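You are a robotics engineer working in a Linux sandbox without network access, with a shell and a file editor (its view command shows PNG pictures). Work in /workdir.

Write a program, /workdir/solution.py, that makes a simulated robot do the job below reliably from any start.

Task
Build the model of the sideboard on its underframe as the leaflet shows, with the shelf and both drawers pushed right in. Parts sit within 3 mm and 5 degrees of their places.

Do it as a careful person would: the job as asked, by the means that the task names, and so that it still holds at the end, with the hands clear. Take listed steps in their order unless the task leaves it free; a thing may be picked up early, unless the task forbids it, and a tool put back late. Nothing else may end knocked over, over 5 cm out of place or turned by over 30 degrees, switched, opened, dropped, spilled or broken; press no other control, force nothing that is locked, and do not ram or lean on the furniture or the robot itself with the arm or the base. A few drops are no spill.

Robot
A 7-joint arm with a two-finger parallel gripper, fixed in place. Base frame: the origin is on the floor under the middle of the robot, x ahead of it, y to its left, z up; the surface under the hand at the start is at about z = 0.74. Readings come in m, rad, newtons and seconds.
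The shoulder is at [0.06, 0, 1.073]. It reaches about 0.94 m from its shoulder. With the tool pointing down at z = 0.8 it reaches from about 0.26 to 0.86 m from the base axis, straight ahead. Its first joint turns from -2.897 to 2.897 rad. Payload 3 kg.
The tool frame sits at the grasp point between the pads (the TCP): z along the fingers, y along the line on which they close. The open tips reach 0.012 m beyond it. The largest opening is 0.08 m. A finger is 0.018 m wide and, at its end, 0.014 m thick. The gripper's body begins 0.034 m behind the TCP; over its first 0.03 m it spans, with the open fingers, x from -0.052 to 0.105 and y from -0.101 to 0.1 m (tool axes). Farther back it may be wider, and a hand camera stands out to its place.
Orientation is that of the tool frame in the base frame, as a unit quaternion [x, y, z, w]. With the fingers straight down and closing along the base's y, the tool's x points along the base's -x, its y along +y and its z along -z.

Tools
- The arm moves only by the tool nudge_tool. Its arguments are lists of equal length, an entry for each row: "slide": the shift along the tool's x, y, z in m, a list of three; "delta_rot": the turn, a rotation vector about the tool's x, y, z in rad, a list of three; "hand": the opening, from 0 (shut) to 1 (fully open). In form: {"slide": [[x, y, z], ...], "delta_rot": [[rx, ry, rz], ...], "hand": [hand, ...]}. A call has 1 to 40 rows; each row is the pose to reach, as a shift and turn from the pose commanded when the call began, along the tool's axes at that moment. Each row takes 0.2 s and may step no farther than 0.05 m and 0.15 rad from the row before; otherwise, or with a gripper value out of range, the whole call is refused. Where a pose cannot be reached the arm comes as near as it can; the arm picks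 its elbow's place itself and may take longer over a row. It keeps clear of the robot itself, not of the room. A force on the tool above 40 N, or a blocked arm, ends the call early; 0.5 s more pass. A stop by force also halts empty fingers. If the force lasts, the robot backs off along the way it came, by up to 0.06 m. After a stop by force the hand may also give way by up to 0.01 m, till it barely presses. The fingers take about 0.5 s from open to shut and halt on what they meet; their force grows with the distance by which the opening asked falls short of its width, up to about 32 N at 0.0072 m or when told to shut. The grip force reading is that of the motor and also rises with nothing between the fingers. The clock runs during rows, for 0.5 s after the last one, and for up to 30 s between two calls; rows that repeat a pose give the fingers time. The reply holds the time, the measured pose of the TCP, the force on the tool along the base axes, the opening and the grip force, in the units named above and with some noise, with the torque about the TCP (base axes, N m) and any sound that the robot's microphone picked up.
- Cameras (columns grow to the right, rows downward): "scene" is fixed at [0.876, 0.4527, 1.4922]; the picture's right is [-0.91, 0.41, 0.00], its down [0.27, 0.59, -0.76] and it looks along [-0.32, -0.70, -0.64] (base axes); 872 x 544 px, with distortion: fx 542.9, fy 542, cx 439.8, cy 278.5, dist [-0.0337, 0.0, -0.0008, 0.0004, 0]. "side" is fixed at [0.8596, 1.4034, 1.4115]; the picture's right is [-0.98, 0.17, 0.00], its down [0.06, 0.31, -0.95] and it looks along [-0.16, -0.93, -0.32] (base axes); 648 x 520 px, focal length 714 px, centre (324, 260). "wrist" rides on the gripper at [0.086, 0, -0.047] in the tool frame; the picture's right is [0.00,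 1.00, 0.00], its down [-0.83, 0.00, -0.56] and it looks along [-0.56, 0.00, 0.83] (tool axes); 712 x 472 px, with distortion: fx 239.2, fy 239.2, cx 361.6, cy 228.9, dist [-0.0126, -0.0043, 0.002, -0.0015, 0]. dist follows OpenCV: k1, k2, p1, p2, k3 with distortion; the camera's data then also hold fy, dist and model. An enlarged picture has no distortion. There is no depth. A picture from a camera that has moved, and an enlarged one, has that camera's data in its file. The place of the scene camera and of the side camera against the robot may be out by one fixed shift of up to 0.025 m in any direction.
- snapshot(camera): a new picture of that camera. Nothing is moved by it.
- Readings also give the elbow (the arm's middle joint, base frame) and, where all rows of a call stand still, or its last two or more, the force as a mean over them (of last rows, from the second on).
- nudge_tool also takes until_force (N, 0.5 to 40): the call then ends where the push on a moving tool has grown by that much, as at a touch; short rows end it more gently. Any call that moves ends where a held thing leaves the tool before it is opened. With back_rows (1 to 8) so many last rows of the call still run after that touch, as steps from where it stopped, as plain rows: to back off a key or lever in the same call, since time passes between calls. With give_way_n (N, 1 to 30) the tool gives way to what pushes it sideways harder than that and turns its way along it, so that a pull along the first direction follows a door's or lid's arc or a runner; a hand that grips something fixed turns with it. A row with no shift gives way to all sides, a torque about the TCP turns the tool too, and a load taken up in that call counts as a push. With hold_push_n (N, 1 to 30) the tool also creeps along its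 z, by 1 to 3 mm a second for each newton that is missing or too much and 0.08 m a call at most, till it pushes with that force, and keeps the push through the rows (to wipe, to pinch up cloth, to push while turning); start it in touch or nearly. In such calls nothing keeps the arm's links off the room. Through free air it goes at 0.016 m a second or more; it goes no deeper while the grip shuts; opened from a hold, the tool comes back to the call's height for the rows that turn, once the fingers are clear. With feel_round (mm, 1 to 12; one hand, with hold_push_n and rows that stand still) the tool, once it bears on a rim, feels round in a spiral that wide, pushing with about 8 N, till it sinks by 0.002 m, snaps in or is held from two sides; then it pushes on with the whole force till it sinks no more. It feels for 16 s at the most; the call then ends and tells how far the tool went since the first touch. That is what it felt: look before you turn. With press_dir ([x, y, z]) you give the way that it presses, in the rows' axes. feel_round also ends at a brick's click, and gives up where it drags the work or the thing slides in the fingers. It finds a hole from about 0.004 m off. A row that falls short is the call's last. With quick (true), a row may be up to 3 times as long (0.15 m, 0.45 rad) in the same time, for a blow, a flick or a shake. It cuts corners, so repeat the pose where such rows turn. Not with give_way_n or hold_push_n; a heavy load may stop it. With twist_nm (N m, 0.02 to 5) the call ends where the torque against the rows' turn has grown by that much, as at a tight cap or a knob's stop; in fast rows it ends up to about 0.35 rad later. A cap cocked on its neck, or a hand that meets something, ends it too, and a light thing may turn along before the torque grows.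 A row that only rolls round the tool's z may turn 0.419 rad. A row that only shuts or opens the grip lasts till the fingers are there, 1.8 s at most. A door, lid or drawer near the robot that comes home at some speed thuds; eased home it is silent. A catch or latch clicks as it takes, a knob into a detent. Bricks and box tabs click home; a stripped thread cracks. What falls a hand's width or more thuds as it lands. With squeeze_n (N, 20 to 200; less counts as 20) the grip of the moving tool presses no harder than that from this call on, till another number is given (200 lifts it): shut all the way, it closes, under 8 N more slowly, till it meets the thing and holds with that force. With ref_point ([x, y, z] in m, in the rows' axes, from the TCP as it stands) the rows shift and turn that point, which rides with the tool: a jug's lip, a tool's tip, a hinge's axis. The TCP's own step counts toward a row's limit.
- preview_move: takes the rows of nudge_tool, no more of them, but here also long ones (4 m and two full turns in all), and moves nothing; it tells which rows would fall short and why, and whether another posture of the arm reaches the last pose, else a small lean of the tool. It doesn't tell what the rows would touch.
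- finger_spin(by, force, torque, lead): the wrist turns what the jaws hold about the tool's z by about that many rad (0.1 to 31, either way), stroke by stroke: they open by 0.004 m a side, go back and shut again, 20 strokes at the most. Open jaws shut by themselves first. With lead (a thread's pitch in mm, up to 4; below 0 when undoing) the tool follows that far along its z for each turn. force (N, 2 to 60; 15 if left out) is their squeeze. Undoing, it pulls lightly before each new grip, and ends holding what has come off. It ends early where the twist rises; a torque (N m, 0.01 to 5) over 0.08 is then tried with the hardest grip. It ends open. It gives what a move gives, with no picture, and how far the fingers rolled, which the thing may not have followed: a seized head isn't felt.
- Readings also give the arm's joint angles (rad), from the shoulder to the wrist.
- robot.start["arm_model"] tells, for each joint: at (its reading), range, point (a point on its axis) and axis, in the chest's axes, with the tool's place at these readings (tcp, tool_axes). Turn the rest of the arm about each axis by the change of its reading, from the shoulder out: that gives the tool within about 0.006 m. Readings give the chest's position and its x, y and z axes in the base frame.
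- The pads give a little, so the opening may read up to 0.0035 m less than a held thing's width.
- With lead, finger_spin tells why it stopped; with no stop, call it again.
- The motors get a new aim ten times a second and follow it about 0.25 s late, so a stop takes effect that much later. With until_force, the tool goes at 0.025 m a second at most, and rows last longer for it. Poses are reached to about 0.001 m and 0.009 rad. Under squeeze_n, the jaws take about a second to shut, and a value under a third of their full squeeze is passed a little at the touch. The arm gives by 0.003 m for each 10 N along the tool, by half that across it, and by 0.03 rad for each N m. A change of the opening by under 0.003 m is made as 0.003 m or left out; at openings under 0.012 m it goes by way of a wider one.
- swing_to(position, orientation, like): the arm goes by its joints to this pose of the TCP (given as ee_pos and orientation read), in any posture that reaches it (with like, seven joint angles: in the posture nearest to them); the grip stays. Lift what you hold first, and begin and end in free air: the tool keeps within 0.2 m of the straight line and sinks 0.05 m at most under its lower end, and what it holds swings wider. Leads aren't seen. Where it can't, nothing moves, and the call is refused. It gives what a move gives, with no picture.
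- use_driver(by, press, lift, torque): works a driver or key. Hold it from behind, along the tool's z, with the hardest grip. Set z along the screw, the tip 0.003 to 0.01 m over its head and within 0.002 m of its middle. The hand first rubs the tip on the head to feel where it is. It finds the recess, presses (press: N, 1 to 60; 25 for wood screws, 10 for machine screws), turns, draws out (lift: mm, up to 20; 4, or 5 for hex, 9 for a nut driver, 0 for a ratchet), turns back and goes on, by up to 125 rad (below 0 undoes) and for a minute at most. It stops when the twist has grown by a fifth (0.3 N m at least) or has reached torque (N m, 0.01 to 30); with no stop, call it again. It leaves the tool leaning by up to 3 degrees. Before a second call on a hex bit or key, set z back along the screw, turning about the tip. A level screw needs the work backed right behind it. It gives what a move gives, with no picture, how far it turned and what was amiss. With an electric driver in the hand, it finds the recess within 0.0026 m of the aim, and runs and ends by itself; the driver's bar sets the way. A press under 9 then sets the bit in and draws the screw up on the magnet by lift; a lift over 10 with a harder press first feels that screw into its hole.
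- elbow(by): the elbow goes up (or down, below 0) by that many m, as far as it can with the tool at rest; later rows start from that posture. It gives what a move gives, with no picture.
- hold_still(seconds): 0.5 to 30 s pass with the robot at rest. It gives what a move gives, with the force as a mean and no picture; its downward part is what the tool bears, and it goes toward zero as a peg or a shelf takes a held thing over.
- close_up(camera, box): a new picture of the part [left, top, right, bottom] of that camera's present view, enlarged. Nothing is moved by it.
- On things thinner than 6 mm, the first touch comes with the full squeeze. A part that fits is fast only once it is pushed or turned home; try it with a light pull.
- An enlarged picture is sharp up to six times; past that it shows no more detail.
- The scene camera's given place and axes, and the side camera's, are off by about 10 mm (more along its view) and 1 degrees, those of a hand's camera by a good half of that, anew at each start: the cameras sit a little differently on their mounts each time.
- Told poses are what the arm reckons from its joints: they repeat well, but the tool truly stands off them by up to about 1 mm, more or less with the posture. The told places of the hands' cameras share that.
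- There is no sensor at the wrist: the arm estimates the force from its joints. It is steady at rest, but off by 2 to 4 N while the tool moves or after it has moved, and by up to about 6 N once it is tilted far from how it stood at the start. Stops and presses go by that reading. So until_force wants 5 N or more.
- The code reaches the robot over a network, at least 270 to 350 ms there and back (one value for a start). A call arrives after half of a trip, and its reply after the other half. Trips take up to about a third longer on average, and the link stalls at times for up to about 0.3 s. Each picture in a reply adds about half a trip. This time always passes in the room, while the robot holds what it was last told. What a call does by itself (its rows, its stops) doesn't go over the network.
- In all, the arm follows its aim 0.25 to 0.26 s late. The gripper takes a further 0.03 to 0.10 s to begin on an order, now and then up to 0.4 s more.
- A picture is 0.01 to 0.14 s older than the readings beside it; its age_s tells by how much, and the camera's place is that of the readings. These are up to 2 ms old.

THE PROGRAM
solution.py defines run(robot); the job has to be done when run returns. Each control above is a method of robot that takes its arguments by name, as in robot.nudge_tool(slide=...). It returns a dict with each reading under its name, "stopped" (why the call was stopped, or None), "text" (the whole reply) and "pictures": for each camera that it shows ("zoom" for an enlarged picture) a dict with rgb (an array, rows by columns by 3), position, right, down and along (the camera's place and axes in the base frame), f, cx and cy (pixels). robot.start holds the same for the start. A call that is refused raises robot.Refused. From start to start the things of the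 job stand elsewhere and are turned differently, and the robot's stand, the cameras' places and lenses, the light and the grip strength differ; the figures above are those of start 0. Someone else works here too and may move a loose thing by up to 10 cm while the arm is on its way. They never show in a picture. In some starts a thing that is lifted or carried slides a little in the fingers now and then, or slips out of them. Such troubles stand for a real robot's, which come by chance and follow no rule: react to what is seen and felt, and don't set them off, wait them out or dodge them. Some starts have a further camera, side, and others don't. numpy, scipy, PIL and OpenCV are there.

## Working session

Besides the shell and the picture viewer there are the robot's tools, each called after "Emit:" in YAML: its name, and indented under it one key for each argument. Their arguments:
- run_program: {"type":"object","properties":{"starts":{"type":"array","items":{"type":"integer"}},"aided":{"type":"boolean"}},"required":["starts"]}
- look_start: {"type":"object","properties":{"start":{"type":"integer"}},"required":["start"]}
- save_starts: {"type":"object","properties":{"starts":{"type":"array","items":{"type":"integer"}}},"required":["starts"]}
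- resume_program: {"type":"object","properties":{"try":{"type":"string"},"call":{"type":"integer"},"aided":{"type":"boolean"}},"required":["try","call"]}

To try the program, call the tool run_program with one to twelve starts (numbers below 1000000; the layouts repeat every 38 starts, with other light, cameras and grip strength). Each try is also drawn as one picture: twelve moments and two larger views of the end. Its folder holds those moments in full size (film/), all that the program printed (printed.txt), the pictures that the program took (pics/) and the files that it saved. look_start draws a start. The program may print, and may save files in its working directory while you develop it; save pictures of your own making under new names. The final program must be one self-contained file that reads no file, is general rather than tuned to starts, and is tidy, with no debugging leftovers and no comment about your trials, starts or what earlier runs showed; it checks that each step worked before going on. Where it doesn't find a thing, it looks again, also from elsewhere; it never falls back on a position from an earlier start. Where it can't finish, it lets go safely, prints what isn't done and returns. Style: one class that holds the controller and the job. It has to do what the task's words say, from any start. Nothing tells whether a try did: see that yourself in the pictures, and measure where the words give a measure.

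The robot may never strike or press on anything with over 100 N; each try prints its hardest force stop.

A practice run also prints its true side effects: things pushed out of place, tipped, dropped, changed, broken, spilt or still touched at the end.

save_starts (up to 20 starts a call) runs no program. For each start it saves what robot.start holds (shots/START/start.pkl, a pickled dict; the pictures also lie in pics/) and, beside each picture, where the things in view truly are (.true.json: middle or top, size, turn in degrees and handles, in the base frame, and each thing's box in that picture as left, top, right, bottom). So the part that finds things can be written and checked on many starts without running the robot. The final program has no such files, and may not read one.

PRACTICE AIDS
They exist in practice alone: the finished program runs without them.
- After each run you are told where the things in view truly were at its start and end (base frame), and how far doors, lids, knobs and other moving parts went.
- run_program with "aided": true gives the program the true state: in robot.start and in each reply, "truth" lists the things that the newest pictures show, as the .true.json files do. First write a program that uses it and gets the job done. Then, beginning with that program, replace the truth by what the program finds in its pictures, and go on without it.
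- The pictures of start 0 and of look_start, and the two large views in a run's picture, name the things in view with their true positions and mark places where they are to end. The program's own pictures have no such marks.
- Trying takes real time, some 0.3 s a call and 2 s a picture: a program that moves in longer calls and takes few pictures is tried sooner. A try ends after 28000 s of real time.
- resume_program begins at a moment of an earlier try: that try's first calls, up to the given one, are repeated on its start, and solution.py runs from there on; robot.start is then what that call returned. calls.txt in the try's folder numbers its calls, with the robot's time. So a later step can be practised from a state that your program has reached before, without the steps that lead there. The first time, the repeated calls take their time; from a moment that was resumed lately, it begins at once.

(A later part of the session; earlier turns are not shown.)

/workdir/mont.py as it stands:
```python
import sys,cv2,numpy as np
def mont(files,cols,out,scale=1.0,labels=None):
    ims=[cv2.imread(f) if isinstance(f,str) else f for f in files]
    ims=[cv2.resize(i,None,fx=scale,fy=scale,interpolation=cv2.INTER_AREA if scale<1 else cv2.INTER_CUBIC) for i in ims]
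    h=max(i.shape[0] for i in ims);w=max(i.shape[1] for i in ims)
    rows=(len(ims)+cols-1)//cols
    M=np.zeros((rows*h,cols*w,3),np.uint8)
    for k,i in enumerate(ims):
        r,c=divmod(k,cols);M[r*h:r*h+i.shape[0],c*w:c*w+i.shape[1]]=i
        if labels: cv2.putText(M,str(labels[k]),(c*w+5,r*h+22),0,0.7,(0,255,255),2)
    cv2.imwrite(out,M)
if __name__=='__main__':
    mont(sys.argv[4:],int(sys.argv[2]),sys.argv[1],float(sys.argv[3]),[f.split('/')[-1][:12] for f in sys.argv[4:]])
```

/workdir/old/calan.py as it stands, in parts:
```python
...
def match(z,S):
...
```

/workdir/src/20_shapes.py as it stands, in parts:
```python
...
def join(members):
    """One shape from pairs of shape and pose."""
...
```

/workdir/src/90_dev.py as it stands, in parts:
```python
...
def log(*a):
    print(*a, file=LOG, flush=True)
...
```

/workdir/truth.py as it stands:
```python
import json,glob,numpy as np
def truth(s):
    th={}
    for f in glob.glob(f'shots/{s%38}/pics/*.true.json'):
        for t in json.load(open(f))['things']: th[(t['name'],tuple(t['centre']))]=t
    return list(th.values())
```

View /workdir/x/v.png

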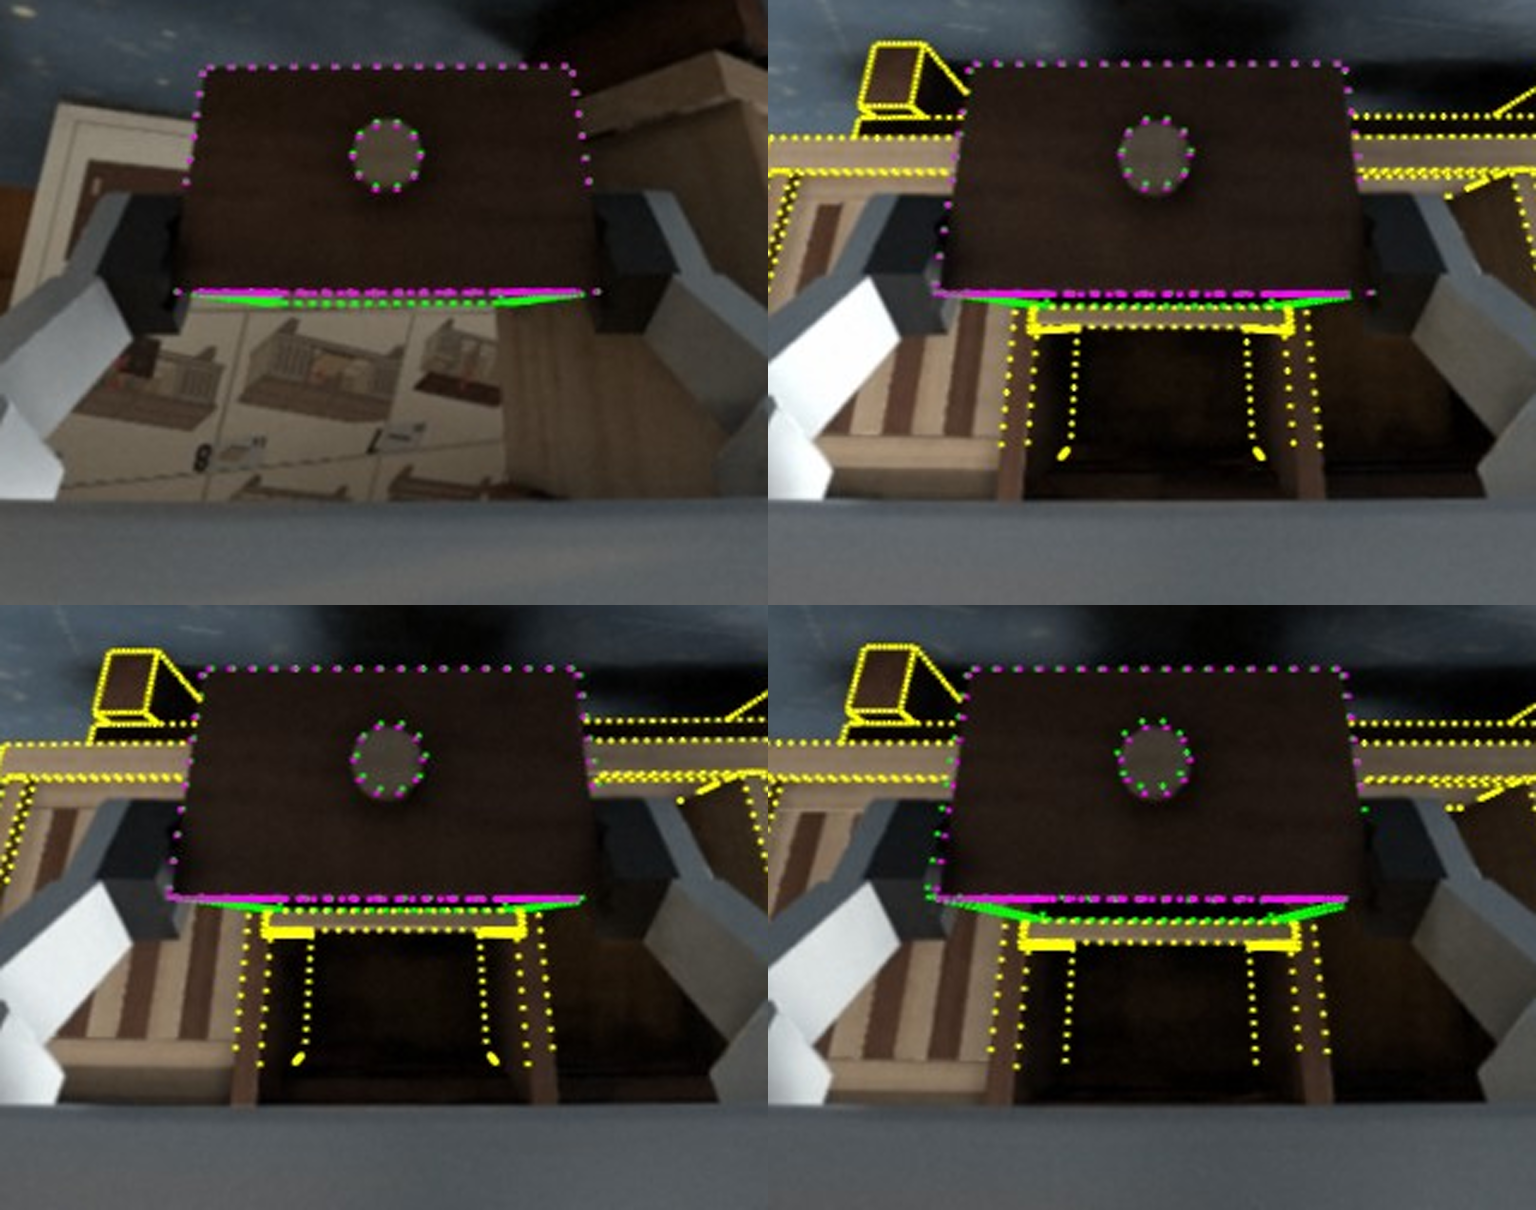

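```bash
cd /workdir; cat > x/sl.py <<'E'
import re,glob,numpy as np,sys
np.set_printoptions(precision=1,suppress=True,linewidth=220)
pats=sys.argv[1:] or ['037','040']
for step in ('15','16','17'):
  print('step',step)
  for f in sorted(sum((glob.glob('runs/%s*/log.txt'%p) for p in pats),[])):
    on=False;out=[];ys=[];cur=None
    for l in open(f):
        if l.startswith('STEP'): on=l.split()[1]==step
        m=re.search(r'hold sup ([\d.]+).*d\(tool\) \[([^|]*)\|([^\]]*)\]',l)
        if l.startswith('MOUNT'):
            if cur is not None and not on: ys.append(cur)
            cur=0
            if on: out.append('M')
        if m and cur is not None: cur+=float(m.group(2).split()[1])
        if not on: continue
        if m: out.append('%.0f/%.1f'%(float(m.group(3).split()[1]),cur-np.median(ys)))
        m=re.search(r'SLIDE (\d+) at (\S+) (\S+) shove (\S+) held (\S+)',l)
        if m: out.append('<%s %s>'%(m.group(1),m.group(4)))
        if l.startswith('LOST'): out.append('LOST')
    print(f[5:16],' '.join(out)[:190])
E
python3 x/sl.py
```

```text
step 15
037_start43 M 8/-0.1 27/-0.1 -6/-0.1 -0/-0.1 -0/-0.1 <77 -0.5> -0/-0.2 <69 0.7>
037_start45 M 11/-0.1 29/-0.1 -2/-0.1 -0/-0.1 -2/-0.2 <77 0.3> -1/-0.2 <69 0.3>
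037_start47 M 9/-0.1 28/-0.3 -4/-0.4 -1/-0.5 -1/-0.5 <77 -0.3> -1/-0.6 <69 -0.5>
037_start49 M 2/-0.2 50/-0.6 -2/-0.9 -3/0.0 -1/-0.9 <77 0.2> -0/-0.0 <69 -0.1>
037_start51 M 2/-0.1 19/0.2 3/0.5 1/0.5 -2/0.5 <77 -0.1> -1/0.5 <69 0.3>
037_start53 M -10/-0.0 30/-0.0 -3/-0.1 -1/0.1 -2/-0.1 <77 0.7> -0/-0.2 <69 0.6>
037_start55 M 8/-0.1 53/-0.5 -0/0.5 -0/-0.5 -0/-0.5 <77 0.7> 0/-0.5 <69 1.6>
037_start57 M 1/0.0 40/0.1 -2/-0.3 -1/-0.3 -61/-0.2 <77 -0.2> 60/-0.3 -0/-0.9 <77 -0.5> -2/-1.3 <69 0.3>
037_start59 M 4/0.0 41/0.0 -10/0.2 -2/0.4 -0/0.6 <77 0.3> -1/0.6 <69 0.3>
037_start67 M 6/-0.2 47/-0.7 -2/0.6 0/-0.5 -12/-0.5 <77 0.1> -0/-0.4 -0/-0.4 <77 0.2> -0/-0.3 <69 0.4>
037_start71 
037_start77 M 9/-0.4 45/-1.0 -2/-1.0 -1/-1.0 -0/-1.0 <77 -0.1> 0/-1.0 <69 3.3> 0/-1.1 0/-1.1 <77 0.2> 0/-1.1 <69 -0.4>
040_start44 M -1/-0.0 -98/-0.3 -6/0.1 52/0.2 0/0.5 <77 0.2> 0/0.7 <69 0.0>
040_start46 M 3/0.0 LOST M 2/-0.0 -0/0.2 M -1/-0.1 -0/-0.0 M 3/-0.1 34/0.0 28/1.2 3/0.2 1/-0.6 <77 0.1> -0/-0.5 <69 0.3>
040_start50 M 1/-0.3 30/-0.3 -1/-0.6 -1/-1.9 -0/-2.2 <77 -0.5> 0/-2.3 <69 5.6> 0/-2.6 0/-2.5 <77 -0.2> -0/-2.8 <69 6.1> 0/-3.0 -1/-3.2 <77 -0.0> 0/-3.4 <69 5.5> 0/-3.6 -1/-3.8 <77 0.3> 0/-4.1 <69 5.6> 1
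040_start52 M 5/-0.2 41/-0.6 -2/-0.7 0/-1.0 0/-1.1 <77 0.0> 0/-1.2 <69 0.0>
040_start54 M 1/-0.1 22/-0.1 -1/-0.2 -0/-0.1 -0/-0.2 <77 -0.1> -0/-0.2 <69 -0.3>
040_start56 M 2/-0.1 51/-0.4 0/-1.4 -0/-1.4 0/-1.5 <77 -0.3> -3/-1.7 <69 -0.2>
040_start58 M 4/-0.3 54/-0.7 -7/-1.0 -2/-1.0 -0/-1.0 <77 -0.6> -0/-0.9 <69 -1.0>
040_start60 M 5/-0.2 36/-0.2 -3/-0.2 -2/-0.2 -1/-0.0 <77 -0.0> -0/0.2 <69 0.0>
040_start61 M -2/-0.1 25/-0.0 -3/0.1 1/0.0 -3/0.0 <77 0.0> -1/0.0 <69 0.1>
040_start62 M -4/-0.2 52/-0.7 44/-0.6 -1/-0.6 0/-0.4 <77 -0.2> -0/-1.3 <69 2.2>
040_start63 M -3/-0.1 41/-0.2 -1/-0.5 0/-0.6 0/-0.5 <77 0.6> 0/-0.5 <69 0.6>
040_start69 M -1/-0.2 42/-0.2 -0/-0.1 -2/0.1 -1/0.2 <77 0.1> 0/0.4 <69 -0.1>
step 16
037_start43 M -1/-0.1 1/0.0 M 2/-0.0 3/-0.1 1/-0.1 1/-0.1 <77 0.2> 1/-0.1 <69 -0.0>
037_start45 M 3/-0.1 1/-0.3 0/-0.3 0/-0.3 <77 0.2> 0/-0.2 <69 0.1>
037_start47 M 0/-0.1 3/-0.1 M -2/-0.1 -4/0.0 -13/-0.1 10/-0.2 <77 1.1> 3/-0.2 <69 2.4>
037_start49 M 0/-0.0 1/0.0 M -8/-0.1 -7/0.1 -4/0.1 -12/0.3 <77 2.9> 1/0.3 16/0.1 <77 0.8> 0/-0.1 <69 1.6>
037_start51 M 1/-0.0 2/0.1 1/0.1 1/0.1 <77 -0.4> 1/0.1 <69 -0.4>
037_start53 M -5/0.1 -0/0.1 M 9/-0.0 -18/-0.1 7/-0.2 2/-0.2 <77 1.6> -0/-0.3 <69 10.4> -5/-0.1 11/-0.1 <77 1.3> 71/-0.1 <69 10.4> 13/-0.2 0/-0.1 <77 0.2> 1/-0.1 <69 0.2>
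037_start55 M 1/-0.0 2/0.1 1/0.1 1/0.1 <77 0.3> 0/0.0 <69 0.2>
037_start57 M -0/0.0 -0/-0.0 1/-0.1 -0/-0.1 <77 -0.4> -0/-0.0 <69 -0.6>
037_start59 M -2/-0.1 5/0.0 M 1/-0.1 2/0.2 1/0.1 0/0.1 <77 0.1> 1/0.1 <69 -0.1>
037_start67 M -3/0.1 -0/0.1 M 0/-0.0 2/-0.1 2/-0.2 0/-0.1 <77 0.2> 1/-0.1 <69 0.4>
037_start71 
037_start77 M 17/-0.1 4/-0.1 M -3/-0.1 -8/-0.0 6/0.0 -5/0.1 <77 0.1> 32/0.2 <69 -0.1>
040_start44 M -2/-0.1 4/-0.0 M 5/0.0 5/-0.1 1/-0.2 1/-0.2 <77 -0.1> 2/-0.3 <69 -0.0>
040_start46 M -6/0.1 0/-0.0 M -2/0.0 1/0.0 2/0.0 2/0.0 <77 0.0> 1/-0.1 <69 -0.1>
040_start50 M 7/-0.3 -10/0.1 -3/0.2 3/0.3 <77 0.1> 2/0.3 <69 0.4>
040_start52 M 0/-0.2 -1/-0.1 M -4/0.0 1/0.1 2/0.1 0/0.0 <77 0.4> -6/0.0 <69 0.3>
040_start54 M 29/0.1 1/-0.0 1/0.0 0/0.0 <77 -0.0> -1/-0.1 <69 -0.1>
040_start56 M -4/0.0 1/-0.1 M 18/0.3 11/0.0 1/0.0 0/0.1 <77 0.2> 1/0.1 <69 0.5>
040_start58 M -3/-0.3 3/-0.3 1/-0.2 2/-0.2 <77 -0.0> -4/-0.2 <69 0.2>
040_start60 M -6/-0.1 2/0.1 4/0.2 -0/0.1 <77 0.1> 1/0.2 <69 0.1>
040_start61 M -3/-0.1 3/-0.1 M -1/-0.3 -6/-0.1 -4/0.1 1/-0.2 <77 1.8> 1/-0.2 <69 5.1> 8/0.2 -1/0.1 <77 0.1> -4/-0.1 <69 0.1>
040_start62 M 10/-0.0 -5/0.0 -4/0.3 -5/0.7 <77 2.7> 9/0.7 6/0.4 <77 3.2> -6/0.4 -1/0.3 <77 3.6> -17/0.6 -13/-0.4 <77 3.0> -3/-0.8 -6/-1.0 <77 2.7> 6/-1.0 10/-0.8 <77 3.6> 9/-0.3 4/-0.9 <77 3.1> -8/-0.6 
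040_start63 M -4/0.0 -2/0.0 M 1/-0.3 76/-0.0 -62/0.0 1/0.0 <77 -0.0> 0/0.0 <69 -0.1>
040_start69 M 0/0.0 2/0.0 1/0.0 1/0.1 <77 0.4> 1/0.1 <69 0.4>
step 17
037_start43 M 17/-0.1 -1/-0.1 M 10/-0.0 1/-0.1 1/-0.1 1/-0.1 <77 -0.2> -9/-0.1 <69 -0.1>
037_start45 M -3/-0.0 1/-0.0 M 5/-0.1 1/0.2 0/0.2 -1/0.0 <77 0.2> 2/0.2 <69 0.3>
037_start47 M -1/-0.1 4/-0.0 M 6/-0.1 5/-0.1 2/-0.1 2/-0.0 <77 -0.1> -0/-0.1 <69 -0.2>
037_start49 M -2/-0.1 113/-0.2 M 9/0.0 -10/0.2 -1/0.2 1/0.3 <77 -0.2> 8/0.2 <69 -0.2>
037_start51 M 8/-0.2 -14/0.2 -2/0.2 0/0.2 <77 0.0> 5/0.2 <69 0.0>
037_start53 M -7/-0.1 -3/-0.0 M 3/0.1 -6/0.1 -0/0.1 1/0.2 <77 0.1> 2/0.1 <69 0.1>
037_start55 M 1/0.1 4/0.1 M -0/0.1 0/0.2 -0/0.1 1/0.1 <77 -0.4> -0/0.1 <69 -0.2>
037_start57 M -3/-0.3 2/-0.0 M 7/-0.2 3/-0.1 3/-0.1 3/-0.0 <77 0.1> -6/-0.0 <69 0.1>
037_start59 M 1/-0.3 -2/0.1 -0/0.0 -2/-0.2 <77 0.5> -3/-0.0 <69 -0.1>
037_start67 M -7/0.0 -3/0.0 M 11/-0.0 0/0.0 0/0.0 -0/0.1 <77 -0.1> -2/-0.0 <69 -0.1>
037_start71 
037_start77 M 1/0.1 2/0.1 M 1/-0.2 1/0.0 1/0.0 2/0.0 <77 -0.1> -8/-0.1 <69 -0.1>
040_start44 M -6/0.0 5/-0.0 M 7/-0.0 6/-0.0 -2/0.0 -6/0.0 <77 0.0> -2/0.1 <69 -0.1>
040_start46 M -2/0.1 -1/0.2 M 10/-0.0 5/0.1 0/0.1 1/0.1 <77 0.0> -12/-0.3 <69 -0.1>
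040_start50 M -2/0.1 0/0.2 0/0.2 -0/0.2 <77 0.1> 3/0.2 <69 0.1>
040_start52 M 0/0.2 -2/0.2 M 5/-0.1 -8/0.2 -0/0.2 1/-0.0 <77 0.1> 7/0.1 <69 0.2>
040_start54 M 2/-0.2 -2/0.1 M 7/-0.1 4/-0.0 3/0.1 -6/0.1 <77 0.2> -8/0.1 <69 0.1>
040_start56 M -2/0.0 -1/-0.1 M 5/0.1 -1/0.2 -4/0.0 4/0.1 <77 -0.2> -1/0.1 <69 0.0>
040_start58 M 4/-0.1 35/-0.3 M 2/-0.0 13/0.1 2/0.1 2/0.1 <77 0.2> -9/0.3 <69 0.2>
040_start60 M -3/-0.2 -1/-0.0 M 4/-0.2 -0/-0.1 1/-0.1 -1/-0.1 <77 -0.1> -3/-0.1 <69 0.0>
040_start61 M -3/0.0 -2/-0.1 M 15/-0.2 5/-0.0 1/-0.0 2/0.1 <77 0.0> -12/-0.1 <69 0.1>
040_start62 M -1/-0.1 -3/0.0 M 4/0.0 LOST M -3/-0.1 -0/0.0 2/-0.0 0/0.1 <77 0.7> -6/0.1 <69 1.1>
040_start63 M -2/-0.1 -0/0.2 M 8/0.1 7/0.1 -0/0.1 -13/0.1 <77 -0.0> 6/0.0 <69 0.1>
040_start69 M 2/0.2 5/-0.1 M 6/-0.0 3/0.0 0/0.0 -0/0.1 <77 0.2> -12/0.0 <69 0.0>
```

```bash
cd /workdir; cat src/35_find.py | sed -n 1,182p | grep -n -A22 "^def ignoring"; grep -n -A25 "^def make_view" src/*.py | cut -c1-190; grep -n -A8 "^def make_grip" src/*.py
```

```text
33:def ignoring(view, shape, printed):
34-    """The view without the edges of a shape in the base frame, and without the faces of the printed solids."""
35-    ignored = drawn(view, shape, EYE, visible_edges(view, shape, EYE, []), 2) + (covered(view, printed, 2.0) > 0.1)
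36-    return SimpleNamespace(**{**vars(view), "ignored": ignored})
37-
38-
39-def top_view(view, grid):
40-    """The picture as if all that it shows lay on the grid, and where that is in sight."""
41-    pixels = project(view, grid).astype(np.float32)
42-    return sample(view.image, pixels), in_picture(view, pixels) & (sample(covered(view, view.hand, 0.2), pixels) < 0.1)
43-
44-
45-def brightness(views, points, others):
46-    """The mean brightness of each row of points, over the views that show them all."""
47-    found = []
48-    for view in views:
49-        pixels = project(view, points)
50-        if in_picture(view, pixels).all() and not hidden(view.pose[:3, 3], points.reshape(-1, 3), view.hand + others).any():
51-            found.append(sample(view.image, pixels).mean((1, 2)) / norm(points[0, 0] - view.pose[:3, 3]) ** 4)
52-    return np.sum(found, 0) if found else np.ones(len(points))
53-
54-
55-def blueness(colour):
src/35_find.py:1:def make_view(picture, opening, correction):
src/35_find.py-2-    """A picture of the wrist camera, with the tool's pose and what the hand hides."""
src/35_find.py-3-    axes = np.stack([picture["right"], picture["down"], picture["along"]], 1)
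src/35_find.py-4-    told = pose(picture["position"], Rotation.from_matrix(axes).as_matrix())
src/35_find.py-5-    tool = told @ inv(CAMERA_MOUNT)
src/35_find.py-6-    return SimpleNamespace(image=cv2.GaussianBlur(picture["rgb"].astype(np.float32), (0, 0), 0.6),
src/35_find.py-7-                           told=told, pose=told @ correction, tool=tool, hand=[(tool, hand_boxes(opening)[:7])],
src/35_find.py-8-                           fx=picture["f"], fy=picture.get("fy", picture["f"]), cx=picture["cx"], cy=picture["cy"],
src/35_find.py-9-                           dist=np.array(picture.get("dist", np.zeros(5)), float), ignored=None)
src/35_find.py-10-
src/35_find.py-11-
src/35_find.py-12-def rays_of(view, pixels):
src/35_find.py-13-    """Directions in the camera's frame, one unit deep, of these pixels."""
src/35_find.py-14-    matrix = np.array([[view.fx, 0, view.cx], [0, view.fy, view.cy], [0, 0, 1]])
src/35_find.py-15-    plane = cv2.undistortPointsIter(np.asarray(pixels, float).reshape(-1, 1, 2), matrix, view.dist, None, None, (3, 30, 1e-9))
src/35_find.py-16-    return np.c_[plane[:, 0], np.ones(len(plane))]
src/35_find.py-17-
src/35_find.py-18-
src/35_find.py-19-def level_grid(middle, reach, cell, height):
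src/35_find.py-20-    """A square of points at one height; the first index runs along x, the second along y."""
src/35_find.py-21-    ticks = np.arange(-reach, reach, cell)
src/35_find.py-22-    return np.stack(np.meshgrid(middle[0] + ticks, middle[1] + ticks, [height], indexing="ij"), -1)[:, :, 0].astype(np.float32)
src/35_find.py-23-
src/35_find.py-24-
src/35_find.py-25-def covered(view, solids, depth):
src/35_find.py-26-    """A picture of where these solids are in sight within this depth."""
src/15_arm.py:135:def make_grip(tool, width, spare, toll=0):
src/15_arm.py-136-    """A grip on a part so wide, for which the fingers open so much wider (mm); one with a toll is a second choice."""
src/15_arm.py-137-    return SimpleNamespace(pose=tool, width=width * MM, opening=min((width + spare) * MM, WIDEST), toll=toll)
src/15_arm.py-138-
```

```bash
cd /workdir; ls -d runs/040_start62/*/ ; ls runs/040_start62/pics | wc -l; python3 - <<'E'
import re,glob
for run in ('040_start62','040_start61','037_start49','037_start53','040_start54','040_start69'):
    looks=[];on=False
    k=0
    for l in open('runs/%s/log.txt'%run):
        if l.startswith('STEP'): on=l.split()[1]=='16'
        m=re.match(r'\s*(\d+) look',l)
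        if m:
            k+=1
            if on: looks.append((int(m.group(1)),k))
    print(run,looks[:12], k, len(glob.glob('runs/%s/pics/*.png'%run)))
E
ls runs/040_start62/pics | head -12
```

```text
runs/040_start62/film/
runs/040_start62/pics/
340
040_start62 [(493, 111), (498, 112), (505, 113), (507, 114), (510, 115), (512, 116), (515, 117), (517, 118), (520, 119), (522, 120), (525, 121), (527, 122)] 166 170
040_start61 [(450, 92), (455, 93), (458, 94), (465, 95), (470, 96), (472, 97), (474, 98), (477, 99), (479, 100), (481, 101), (484, 102), (486, 103)] 124 128
037_start49 [(481, 109), (486, 110), (488, 111), (497, 112), (502, 113), (505, 114), (507, 115), (510, 116), (512, 117), (515, 118), (517, 119), (522, 120)] 139 143
037_start53 [(449, 107), (454, 108), (456, 109), (465, 110), (470, 111), (472, 112), (474, 113), (477, 114), (479, 115), (481, 116), (484, 117), (486, 118)] 141 145
040_start54 [(381, 86), (386, 87), (395, 88), (397, 89), (400, 90), (402, 91), (407, 92), (410, 93), (412, 94), (414, 95), (419, 96)] 111 115
040_start69 [(413, 97), (418, 98), (421, 99), (423, 100), (426, 101), (428, 102), (433, 103), (436, 104), (438, 105), (440, 106), (446, 107)] 122 126
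000_scene.json
000_scene.png
000_side.json
000_side.png
000_wrist.json
000_wrist.png
003_wrist.json
003_wrist.png
006_wrist.json
006_wrist.png
008_wrist.json
008_wrist.png
```

```bash
cd /workdir; python3 - <<'E'
import cv2, numpy as np, glob
def pic(run,k):
    fs=sorted(f for f in glob.glob('runs/%s/pics/*.png'%run) if '000_' not in f)
    return cv2.imread(fs[k-1])
rows=[]
for run,ks in (('040_start62',(112,113,114)),('040_start61',(95,96,97)),('037_start49',(112,113,114)),('037_start53',(110,111,112)),('040_start69',(98,99,100))):
    rows.append(np.hstack([cv2.resize((255*(pic(run,k)[322:382,275:445]/255.)**0.6).astype(np.uint8),None,fx=3.4,fy=3.4,interpolation=cv2.INTER_CUBIC) for k in ks]))
cv2.imwrite('x/v.png',np.vstack(rows))
E
```

```text
(no output)
```

View /workdir/x/v.png

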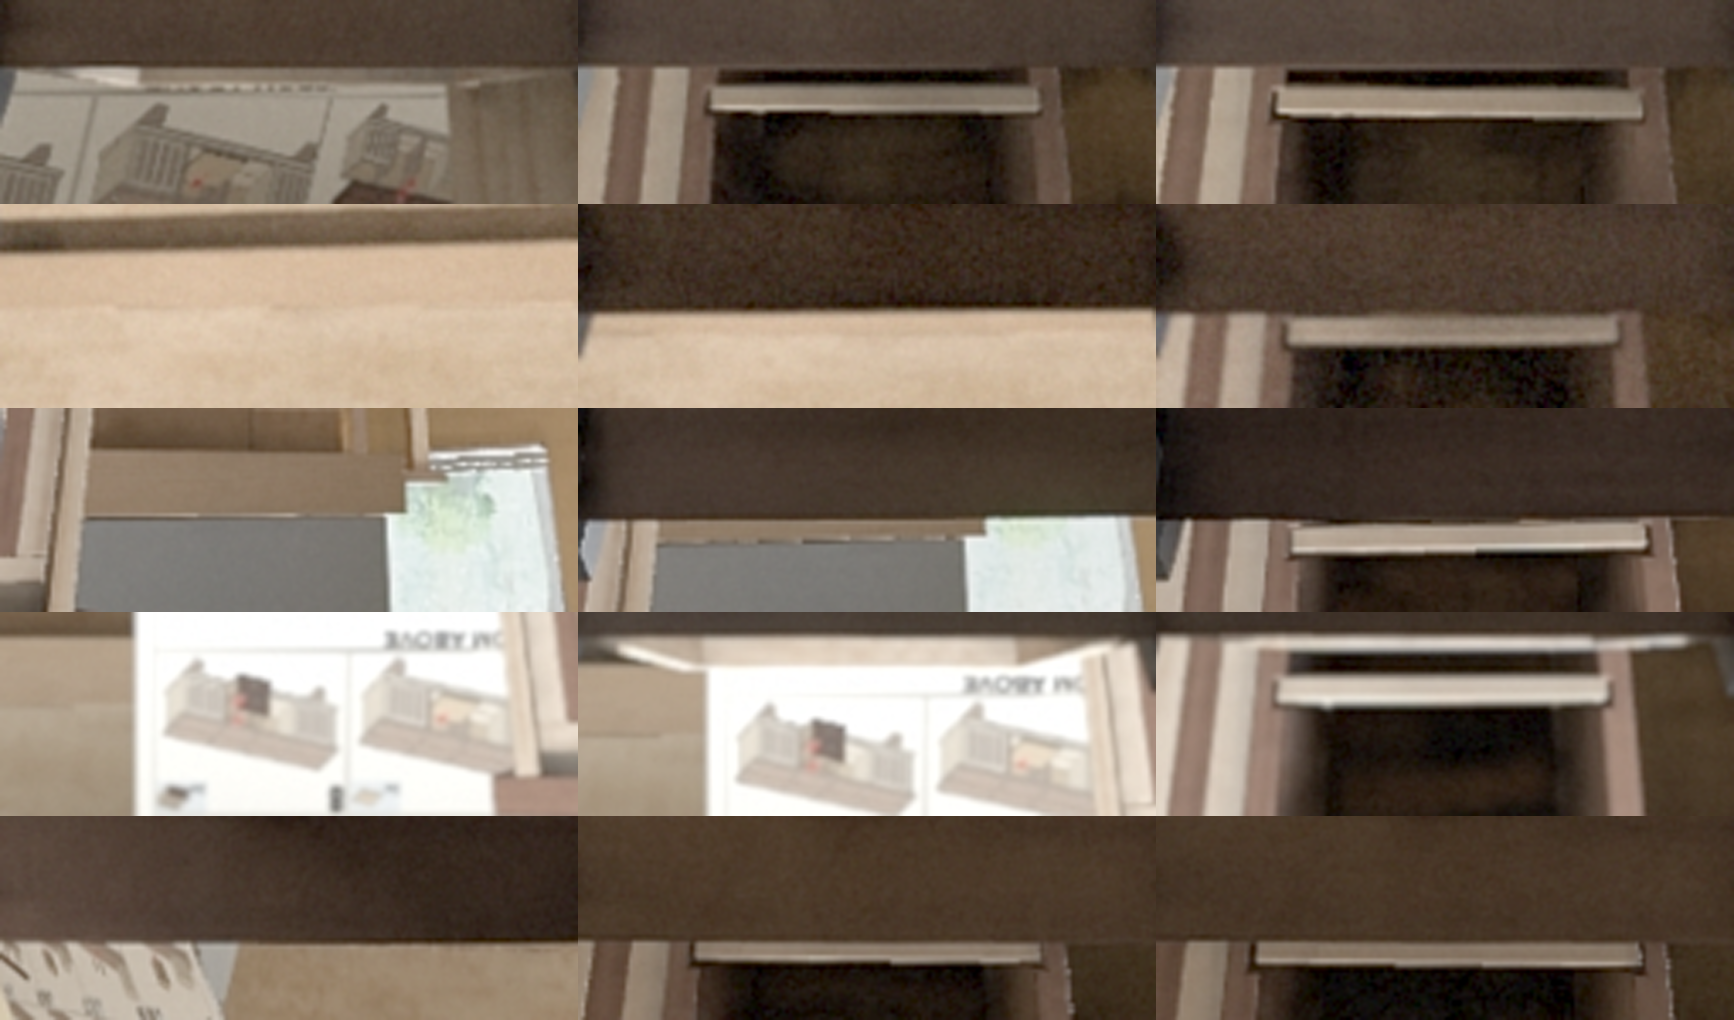

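```bash
cd /workdir; for f in runs/037*/log.txt runs/040*/log.txt; do echo -n "${f:5:11} "; grep -B3 -m1 "shelf level" $f | grep -E "kept|hold sup" | sed 's/doubt.*//' | tr -s ' ' | tr '\n' ' '; echo; done; sed -n 1,61p src/10_geom.py; sed -n 100,134p src/15_arm.py
```

```text
037_start43  kept 0.45 w69 [-0.21 -0.18 -0.28 | -1.3 9.5 0.4]  hold sup 0.83 w497 d(tool) [-8.70 0.01 1.96 | -0.5 26.6 0.3]  
037_start45  kept 0.38 w-46 [0.06 -0.32 0.42 | 0.2 3.7 0.1]  hold sup 0.86 w485 d(tool) [-7.65 -0.00 1.70 | 0.8 28.7 -0.3]  
037_start47  kept 0.63 w284 [1.21 -0.36 1.20 | -1.2 -14.2 0.9]  hold sup 0.82 w455 d(tool) [-7.87 -0.17 1.94 | -0.1 27.5 0.0]  
037_start49  kept 0.62 w229 [0.56 0.04 0.71 | 0.2 -5.6 -0.2]  hold sup 0.86 w543 d(tool) [-3.13 -0.45 -1.95 | -0.9 50.3 0.5]  
037_start51  kept 0.81 w520 [-1.18 0.35 -1.33 | -1.2 19.3 0.8]  hold sup 0.81 w519 d(tool) [-1.18 0.35 -1.33 | -1.2 19.3 0.8]  
037_start53  kept 0.80 w477 [-1.66 0.02 -1.57 | 1.8 29.8 -1.2]  hold sup 0.80 w476 d(tool) [-1.66 0.02 -1.57 | 1.8 29.8 -1.2]  
037_start55  kept 0.62 w280 [0.28 -0.08 0.43 | -0.5 -7.3 0.3]  hold sup 0.86 w610 d(tool) [-2.44 -0.41 -3.09 | -0.9 52.6 0.5]  
037_start57  kept 0.61 w267 [0.44 0.39 0.37 | 2.6 -11.5 -1.5]  hold sup 0.76 w482 d(tool) [-5.19 0.03 -1.08 | 4.9 39.9 -2.7]  
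037_start59  kept 0.66 w300 [0.90 0.20 1.04 | 0.2 -9.5 -0.4]  hold sup 0.81 w422 d(tool) [-6.46 0.02 0.38 | 0.6 40.6 -0.5]  
037_start67  kept 0.62 w233 [0.71 -0.01 1.13 | -2.5 -10.2 1.3]  hold sup 0.80 w519 d(tool) [-2.49 -0.48 -2.00 | -3.3 47.1 1.5]  
037_start71 
037_start77  kept 0.36 w-73 [0.22 0.62 0.57 | 1.5 8.2 -0.7]  hold sup 0.87 w534 d(tool) [-3.23 -0.61 -0.61 | 3.6 45.4 -1.9]  
040_start44  kept 0.46 w209 [-0.74 0.12 -0.99 | -0.5 8.3 0.6]  hold sup 0.68 w333 d(tool) [-9.93 -0.29 8.72 | -0.7 -97.5 0.6]  
040_start46  kept 0.59 w185 [1.03 -0.05 0.99 | -2.4 -18.9 1.5]  hold sup 0.80 w465 d(tool) [-3.51 0.11 -1.24 | -2.5 33.6 1.3]  
040_start50  kept 0.64 w214 [0.94 0.17 0.70 | -0.1 -15.0 0.1]  hold sup 0.82 w416 d(tool) [-5.61 0.00 0.33 | -0.4 30.4 0.2]  
040_start52  kept 0.62 w210 [1.10 0.10 1.25 | 2.8 -9.8 -1.8]  hold sup 0.85 w423 d(tool) [-3.93 -0.38 -0.43 | 2.1 41.3 -1.1]  
040_start54  kept 0.42 w-50 [-0.01 0.01 0.12 | 0.3 -0.5 -0.2]  hold sup 0.85 w447 d(tool) [-6.54 -0.01 1.42 | 1.3 22.4 -0.8]  
040_start56  kept 0.61 w186 [0.29 0.17 0.38 | -0.0 -0.9 0.3]  hold sup 0.87 w494 d(tool) [-5.47 -0.27 -0.78 | -0.0 50.8 0.4]  
040_start58  kept 0.57 w184 [0.26 -0.06 0.35 | 4.8 -0.7 -3.3]  hold sup 0.72 w406 d(tool) [-3.75 -0.43 -1.91 | 6.9 54.0 -4.5]  
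040_start60  kept 0.60 w238 [0.67 0.38 0.67 | 2.6 -7.3 -1.7]  hold sup 0.76 w396 d(tool) [-7.88 0.03 1.51 | 2.0 35.8 -1.1]  
040_start61  kept 0.42 w6 [-0.03 0.39 0.16 | 1.4 8.5 -0.7]  hold sup 0.77 w354 d(tool) [-9.87 0.06 3.76 | 2.5 25.2 -1.5]  
040_start62  kept 0.63 w216 [0.63 0.11 0.87 | 1.2 -2.3 -0.8]  hold sup 0.86 w483 d(tool) [-3.26 -0.47 -1.41 | 2.8 51.9 -1.8]  
040_start63  kept 0.43 w-8 [-0.16 0.00 -0.10 | 0.4 12.1 -0.1]  hold sup 0.84 w479 d(tool) [-1.37 -0.01 -1.63 | 1.7 41.0 -0.8]  
040_start69  kept 0.63 w237 [0.45 -0.13 0.34 | 2.3 -9.8 -1.4]  hold sup 0.81 w459 d(tool) [-6.15 -0.03 -0.70 | 2.3 41.6 -1.4]  
import itertools
from contextlib import suppress
from types import SimpleNamespace

import cv2
import numpy as np
from scipy import fft
from scipy.ndimage import gaussian_filter
from scipy.optimize import least_squares
from scipy.spatial.transform import Rotation

MM = 0.001
EYE = np.eye(4)


# ---------------------------------------------------------------- poses (4 x 4 matrices)

def pose(position=(0, 0, 0), turn=(0, 0, 0)):
    """A pose from a position and a rotation vector or matrix."""
    turn = np.asarray(turn, float)
    result = np.eye(4)
    result[:3, :3] = turn if turn.ndim == 2 else Rotation.from_rotvec(turn).as_matrix()
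    result[:3, 3] = position
    return result


def flat(x, y, z=0.0, yaw=0.0):
    return pose((x, y, z), (0, 0, yaw))


def at_mm(x, y, z, degrees=0):
    return flat(x * MM, y * MM, z * MM, np.radians(degrees))


def inv(a):
    return pose(-a[:3, :3].T @ a[:3, 3], a[:3, :3].T)


def apply(a, points):
    return np.asarray(points, float) @ a[:3, :3].T + a[:3, 3]


def shifted(a, by):
    return pose(a[:3, 3] + by, a[:3, :3])


def rotvec(a):
    return Rotation.from_matrix(a[:3, :3]).as_rotvec()


def yaw_of(a):
    return np.arctan2(a[1, 0], a[0, 0])


def wrap(angle):
    return (angle + np.pi) % (2 * np.pi) - np.pi


def norm(v, axis=-1):
    return np.linalg.norm(v, axis=axis)


    With a height to cruise at, the tool climbs to it gently and doesn't dip between the ends.
    """
    polar = np.vstack([stops[0]] + [way_around(a, b) for a, b in zip(stops, stops[1:])])
    ends, steps = np.array([stops[0][2], stops[-1][2]]), np.abs(np.subtract.outer(*[np.arange(len(polar))] * 2))
    spots = carried(points, from_polar(*(polar * (1, 1, 0, 1, 1, 1)).T))
    least = (heights[cells_of(spots)] - spots[..., 2]).max(1)
    least[[0, -1]] = np.maximum(least[[0, -1]], ends)
    if cruise:
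        least = np.maximum(least, np.minimum(max(cruise, ends.min()), (ends + 0.4 * STRIDE * steps[:, [0, -1]]).min(1)))
    polar[:, 2] = (least - STRIDE * np.maximum(steps - 2, 0)).max(1)
    return polar


def hand_boxes(opening):
    """Boxes round the fingers, the body, the camera and the wrist, in the tool frame."""
    half = opening / MM / 2
    fingers = [box(width, (side * half, side * (half + thickness)), span) for side in (-1, 1)
               for width, thickness, span in ((18, 14, (-8, 12)), (21, 20, (-20, -8)), (21, 27, (-34, -20)))]
    return np.array(fingers + [box(46, 202, (-55, -34)), box(63, 202, (-100, -55)), box((-52, -28), 60, (-85, -45)),
                               box((30, 107), 30, (-100, -44)), box(96, 96, (-260, -100))])


def lowest_point(tool, opening):
    return filling([(tool, hand_boxes(opening))], 1)[:, 2].min()


def tool_at(x, y, z, yaw=0, lean=0):
    """A tool pose in a thing's frame (mm, degrees).

    With no yaw it closes along y, its camera toward -x; a lean above zero lifts the camera.
    """
    return at_mm(x, y, z, yaw) @ pose(turn=DOWN) @ pose(turn=(0, np.radians(lean), 0))
```

```bash
cd /workdir; python3 - <<'E'
import cv2, numpy as np, glob, re
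def pic(run,k):
    fs=sorted(f for f in glob.glob('runs/%s/pics/*.png'%run) if '000_' not in f)
    return cv2.imread(fs[k-1])
rows=[]
for run in ('037_start43','040_start61','040_start50','040_start63'):
    k=0
    for l in open('runs/%s/log.txt'%run):
        m=re.match(r'\s*(\d+) look',l)
        if m: k+=1; n=int(m.group(1))
        if 'shelf level' in l: break
    rows.append(np.hstack([cv2.resize(i[320:430,230:490],None,fx=3.2,fy=3.2,interpolation=cv2.INTER_CUBIC) for i in (pic(run,k),cv2.imread('runs/%s/fit%04d.jpg'%(run,n)))]))
    print(run,k,n)
cv2.imwrite('x/v.png',np.vstack(rows))
E
```

```text
037_start43 81 363
040_start61 83 405
040_start50 77 341
040_start63 102 493
```

View /workdir/x/v.png

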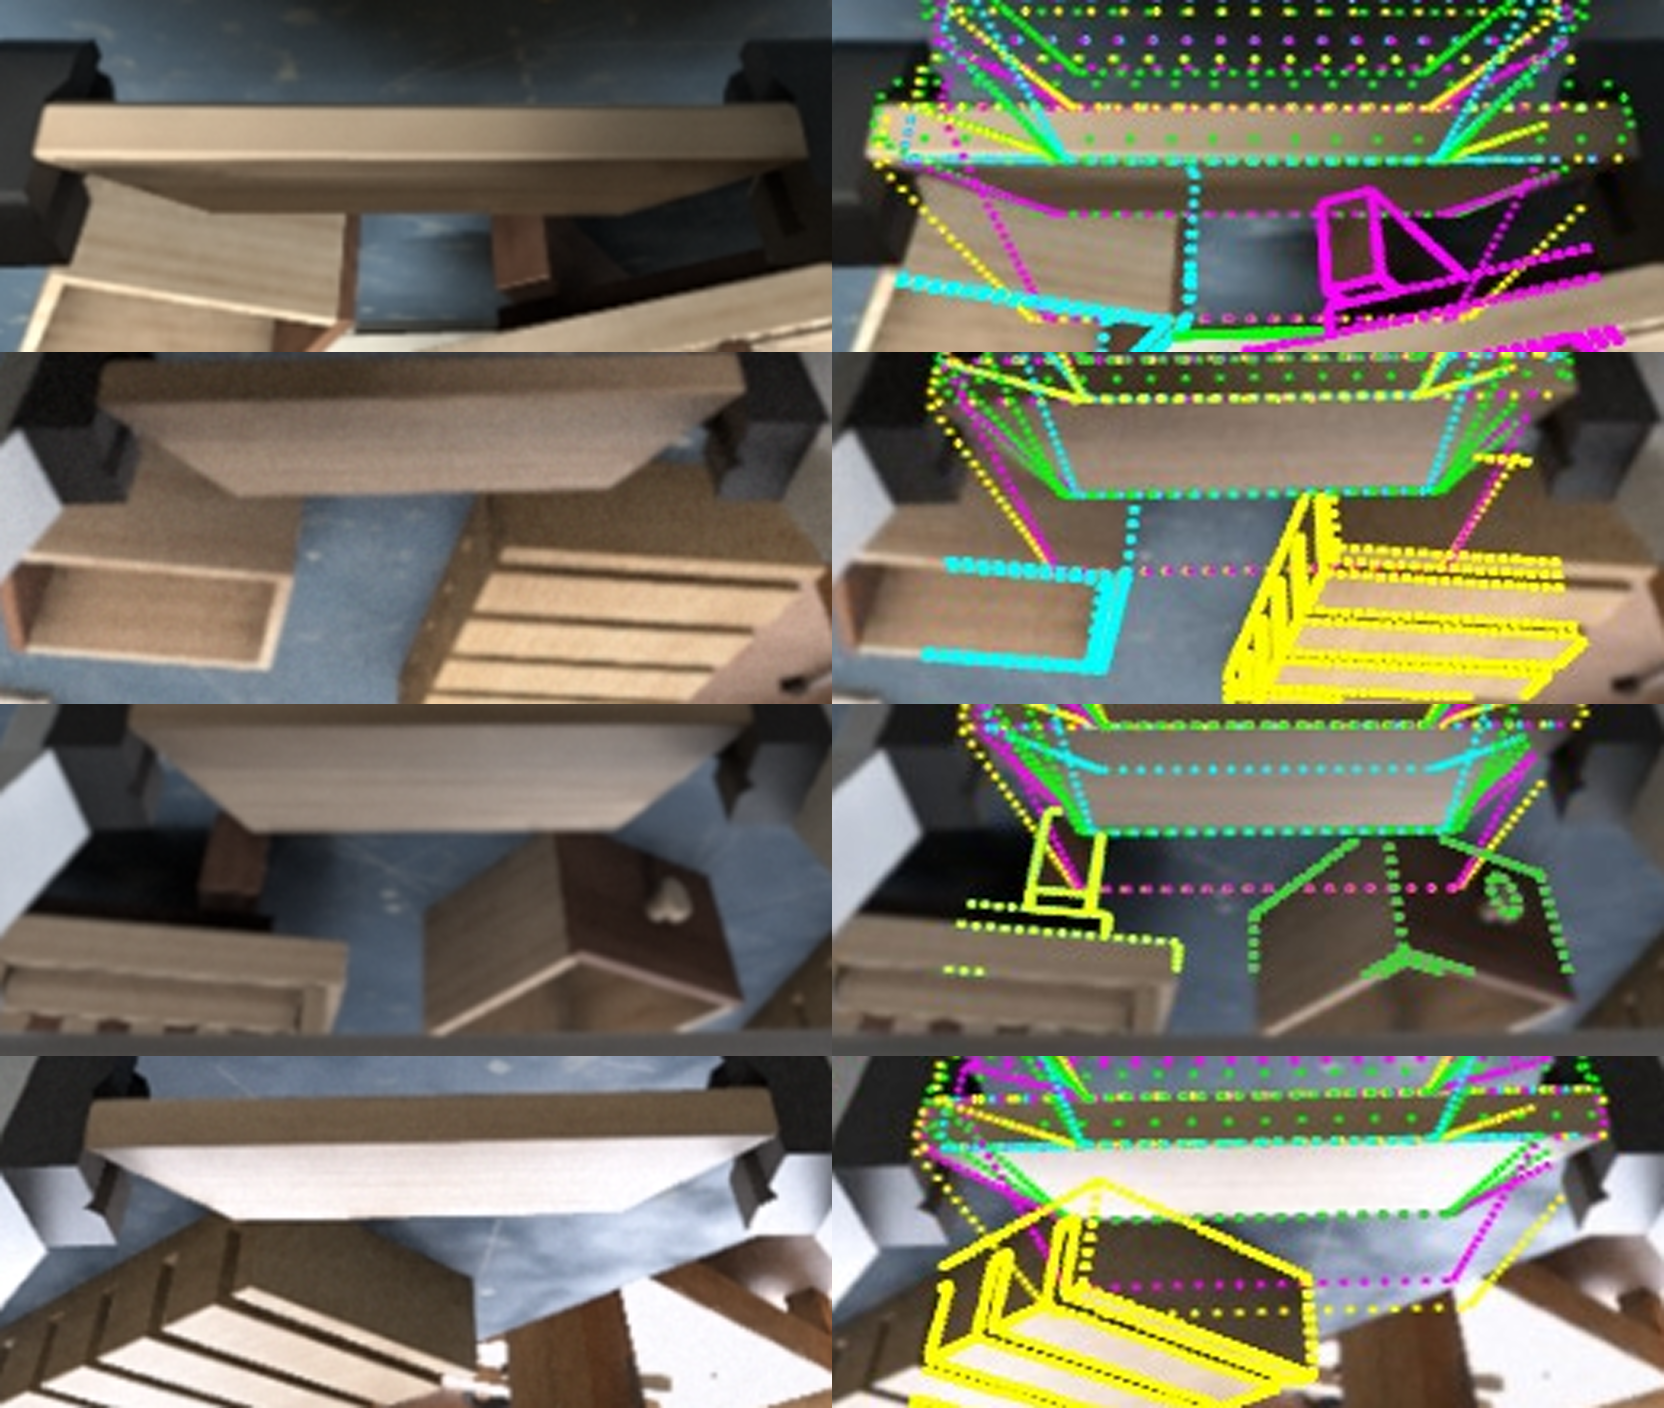

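```bash
cd /workdir; cat dev.py; cat build.py; cat runs/040_start50/pics/003_wrist.json | head -c 900
```

```text
import pickle,sys,glob,time,json
exec(compile(''.join(open(f).read() for f in sorted(glob.glob('/workdir/src/[0-8]*.py'))),'src','exec'))
log=print
from mont import mont
from truth import truth
np.set_printoptions(suppress=True,precision=2,linewidth=200)
def surveys():
    return {int(f.split('start')[1].split('/')[0]):f for f in sorted(glob.glob('runs/00[89]*/survey.pkl'))}
def middle(s):
    sc=pickle.load(open(f'shots/{s%38}/start.pkl','rb'))['pictures']['scene']; q=sc['position']+sc['along']*(0.74-sc['position'][2])/sc['along'][2]
    return from_polar(np.arctan2(q[1],q[0]-.06),0.45,0)[:3,3]
def draw(v,items,scale=1,col=(0,255,0)):
    im=cv2.resize(v.image[...,::-1].clip(0,255).astype(np.uint8),None,fx=scale,fy=scale,interpolation=cv2.INTER_CUBIC)
    for sh,w,oth in items:
        for u in project(v,apply(w,sh.points[visible_edges(v,sh,w,oth)])):
            cv2.circle(im,tuple((((u+0.5)*scale-0.5)*16).astype(int)),12,col,-1,cv2.LINE_AA,4)
    return im
def load_pics(run):
    out=[]
    for f in sorted(glob.glob(f'runs/{run}/pics/*.json')):
        if 'true' in f: continue
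        d=json.load(open(f)); d['file']=f[:-5]+'.png'; out.append(d)
    return out
def get_pic(d):
    p={k:(np.array(v) if isinstance(v,list) else v) for k,v in d.items()}; p['rgb']=cv2.imread(d['file'])[...,::-1]; return p
def job_at(f):
    j=Sideboard.__new__(Sideboard); vars(j).update(pickle.load(open(f,'rb'))); return j
def pv(a):
    return '[%s | %s]' % (' '.join('%.2f' % v for v in a[:3, 3] * 1e3), ' '.join('%.1f' % v for v in rotvec(a) * 1e3))
def view_at(run,n,j,opening):
    f=glob.glob(f'runs/{run}/pics/{n:03d}_*.json'); f=[x for x in f if 'true' not in x and ('wrist' in x or 'zoom' in x)][0]
    d=json.load(open(f)); d['file']=f[:-5]+'.png'
    return make_view(get_pic(d),opening,j.correction)
def ck_of(run,label):
    n=[int(l.split()[1]) for l in open(f'runs/{run}/log.txt') if l.startswith('CK') and label+' real' in l][-1]
    return job_at(f'runs/{run}/ck{n:04d}.pkl')
import sys,glob,os
src=''.join(open(f).read() for f in sorted(glob.glob('/workdir/src/[0-8]*.py')))
if sys.argv[1]=='final':
    src=''.join(l for l in src.splitlines(True) if '#DEV' not in l).rstrip()+'\n'
else:
    src+='\n'+open('/workdir/src/90_dev.py').read()+'\n'+open(sys.argv[1]).read()
compile(src,'solution.py','exec'); open('/workdir/solution.py','w').write(src)
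{"position": [0.3527, -0.0196, 1.1277], "right": [0.0683, 0.9977, 0.0011], "down": [0.8267, -0.0572, 0.5598], "along": [0.5586, -0.0374, -0.8286], "f": 239.2, "cx": 361.6, "cy": 228.9, "fy": 239.2, "dist": [-0.0126, -0.0043, 0.002, -0.0015, 0], "model": "radial", "age_s": 0.038}
```

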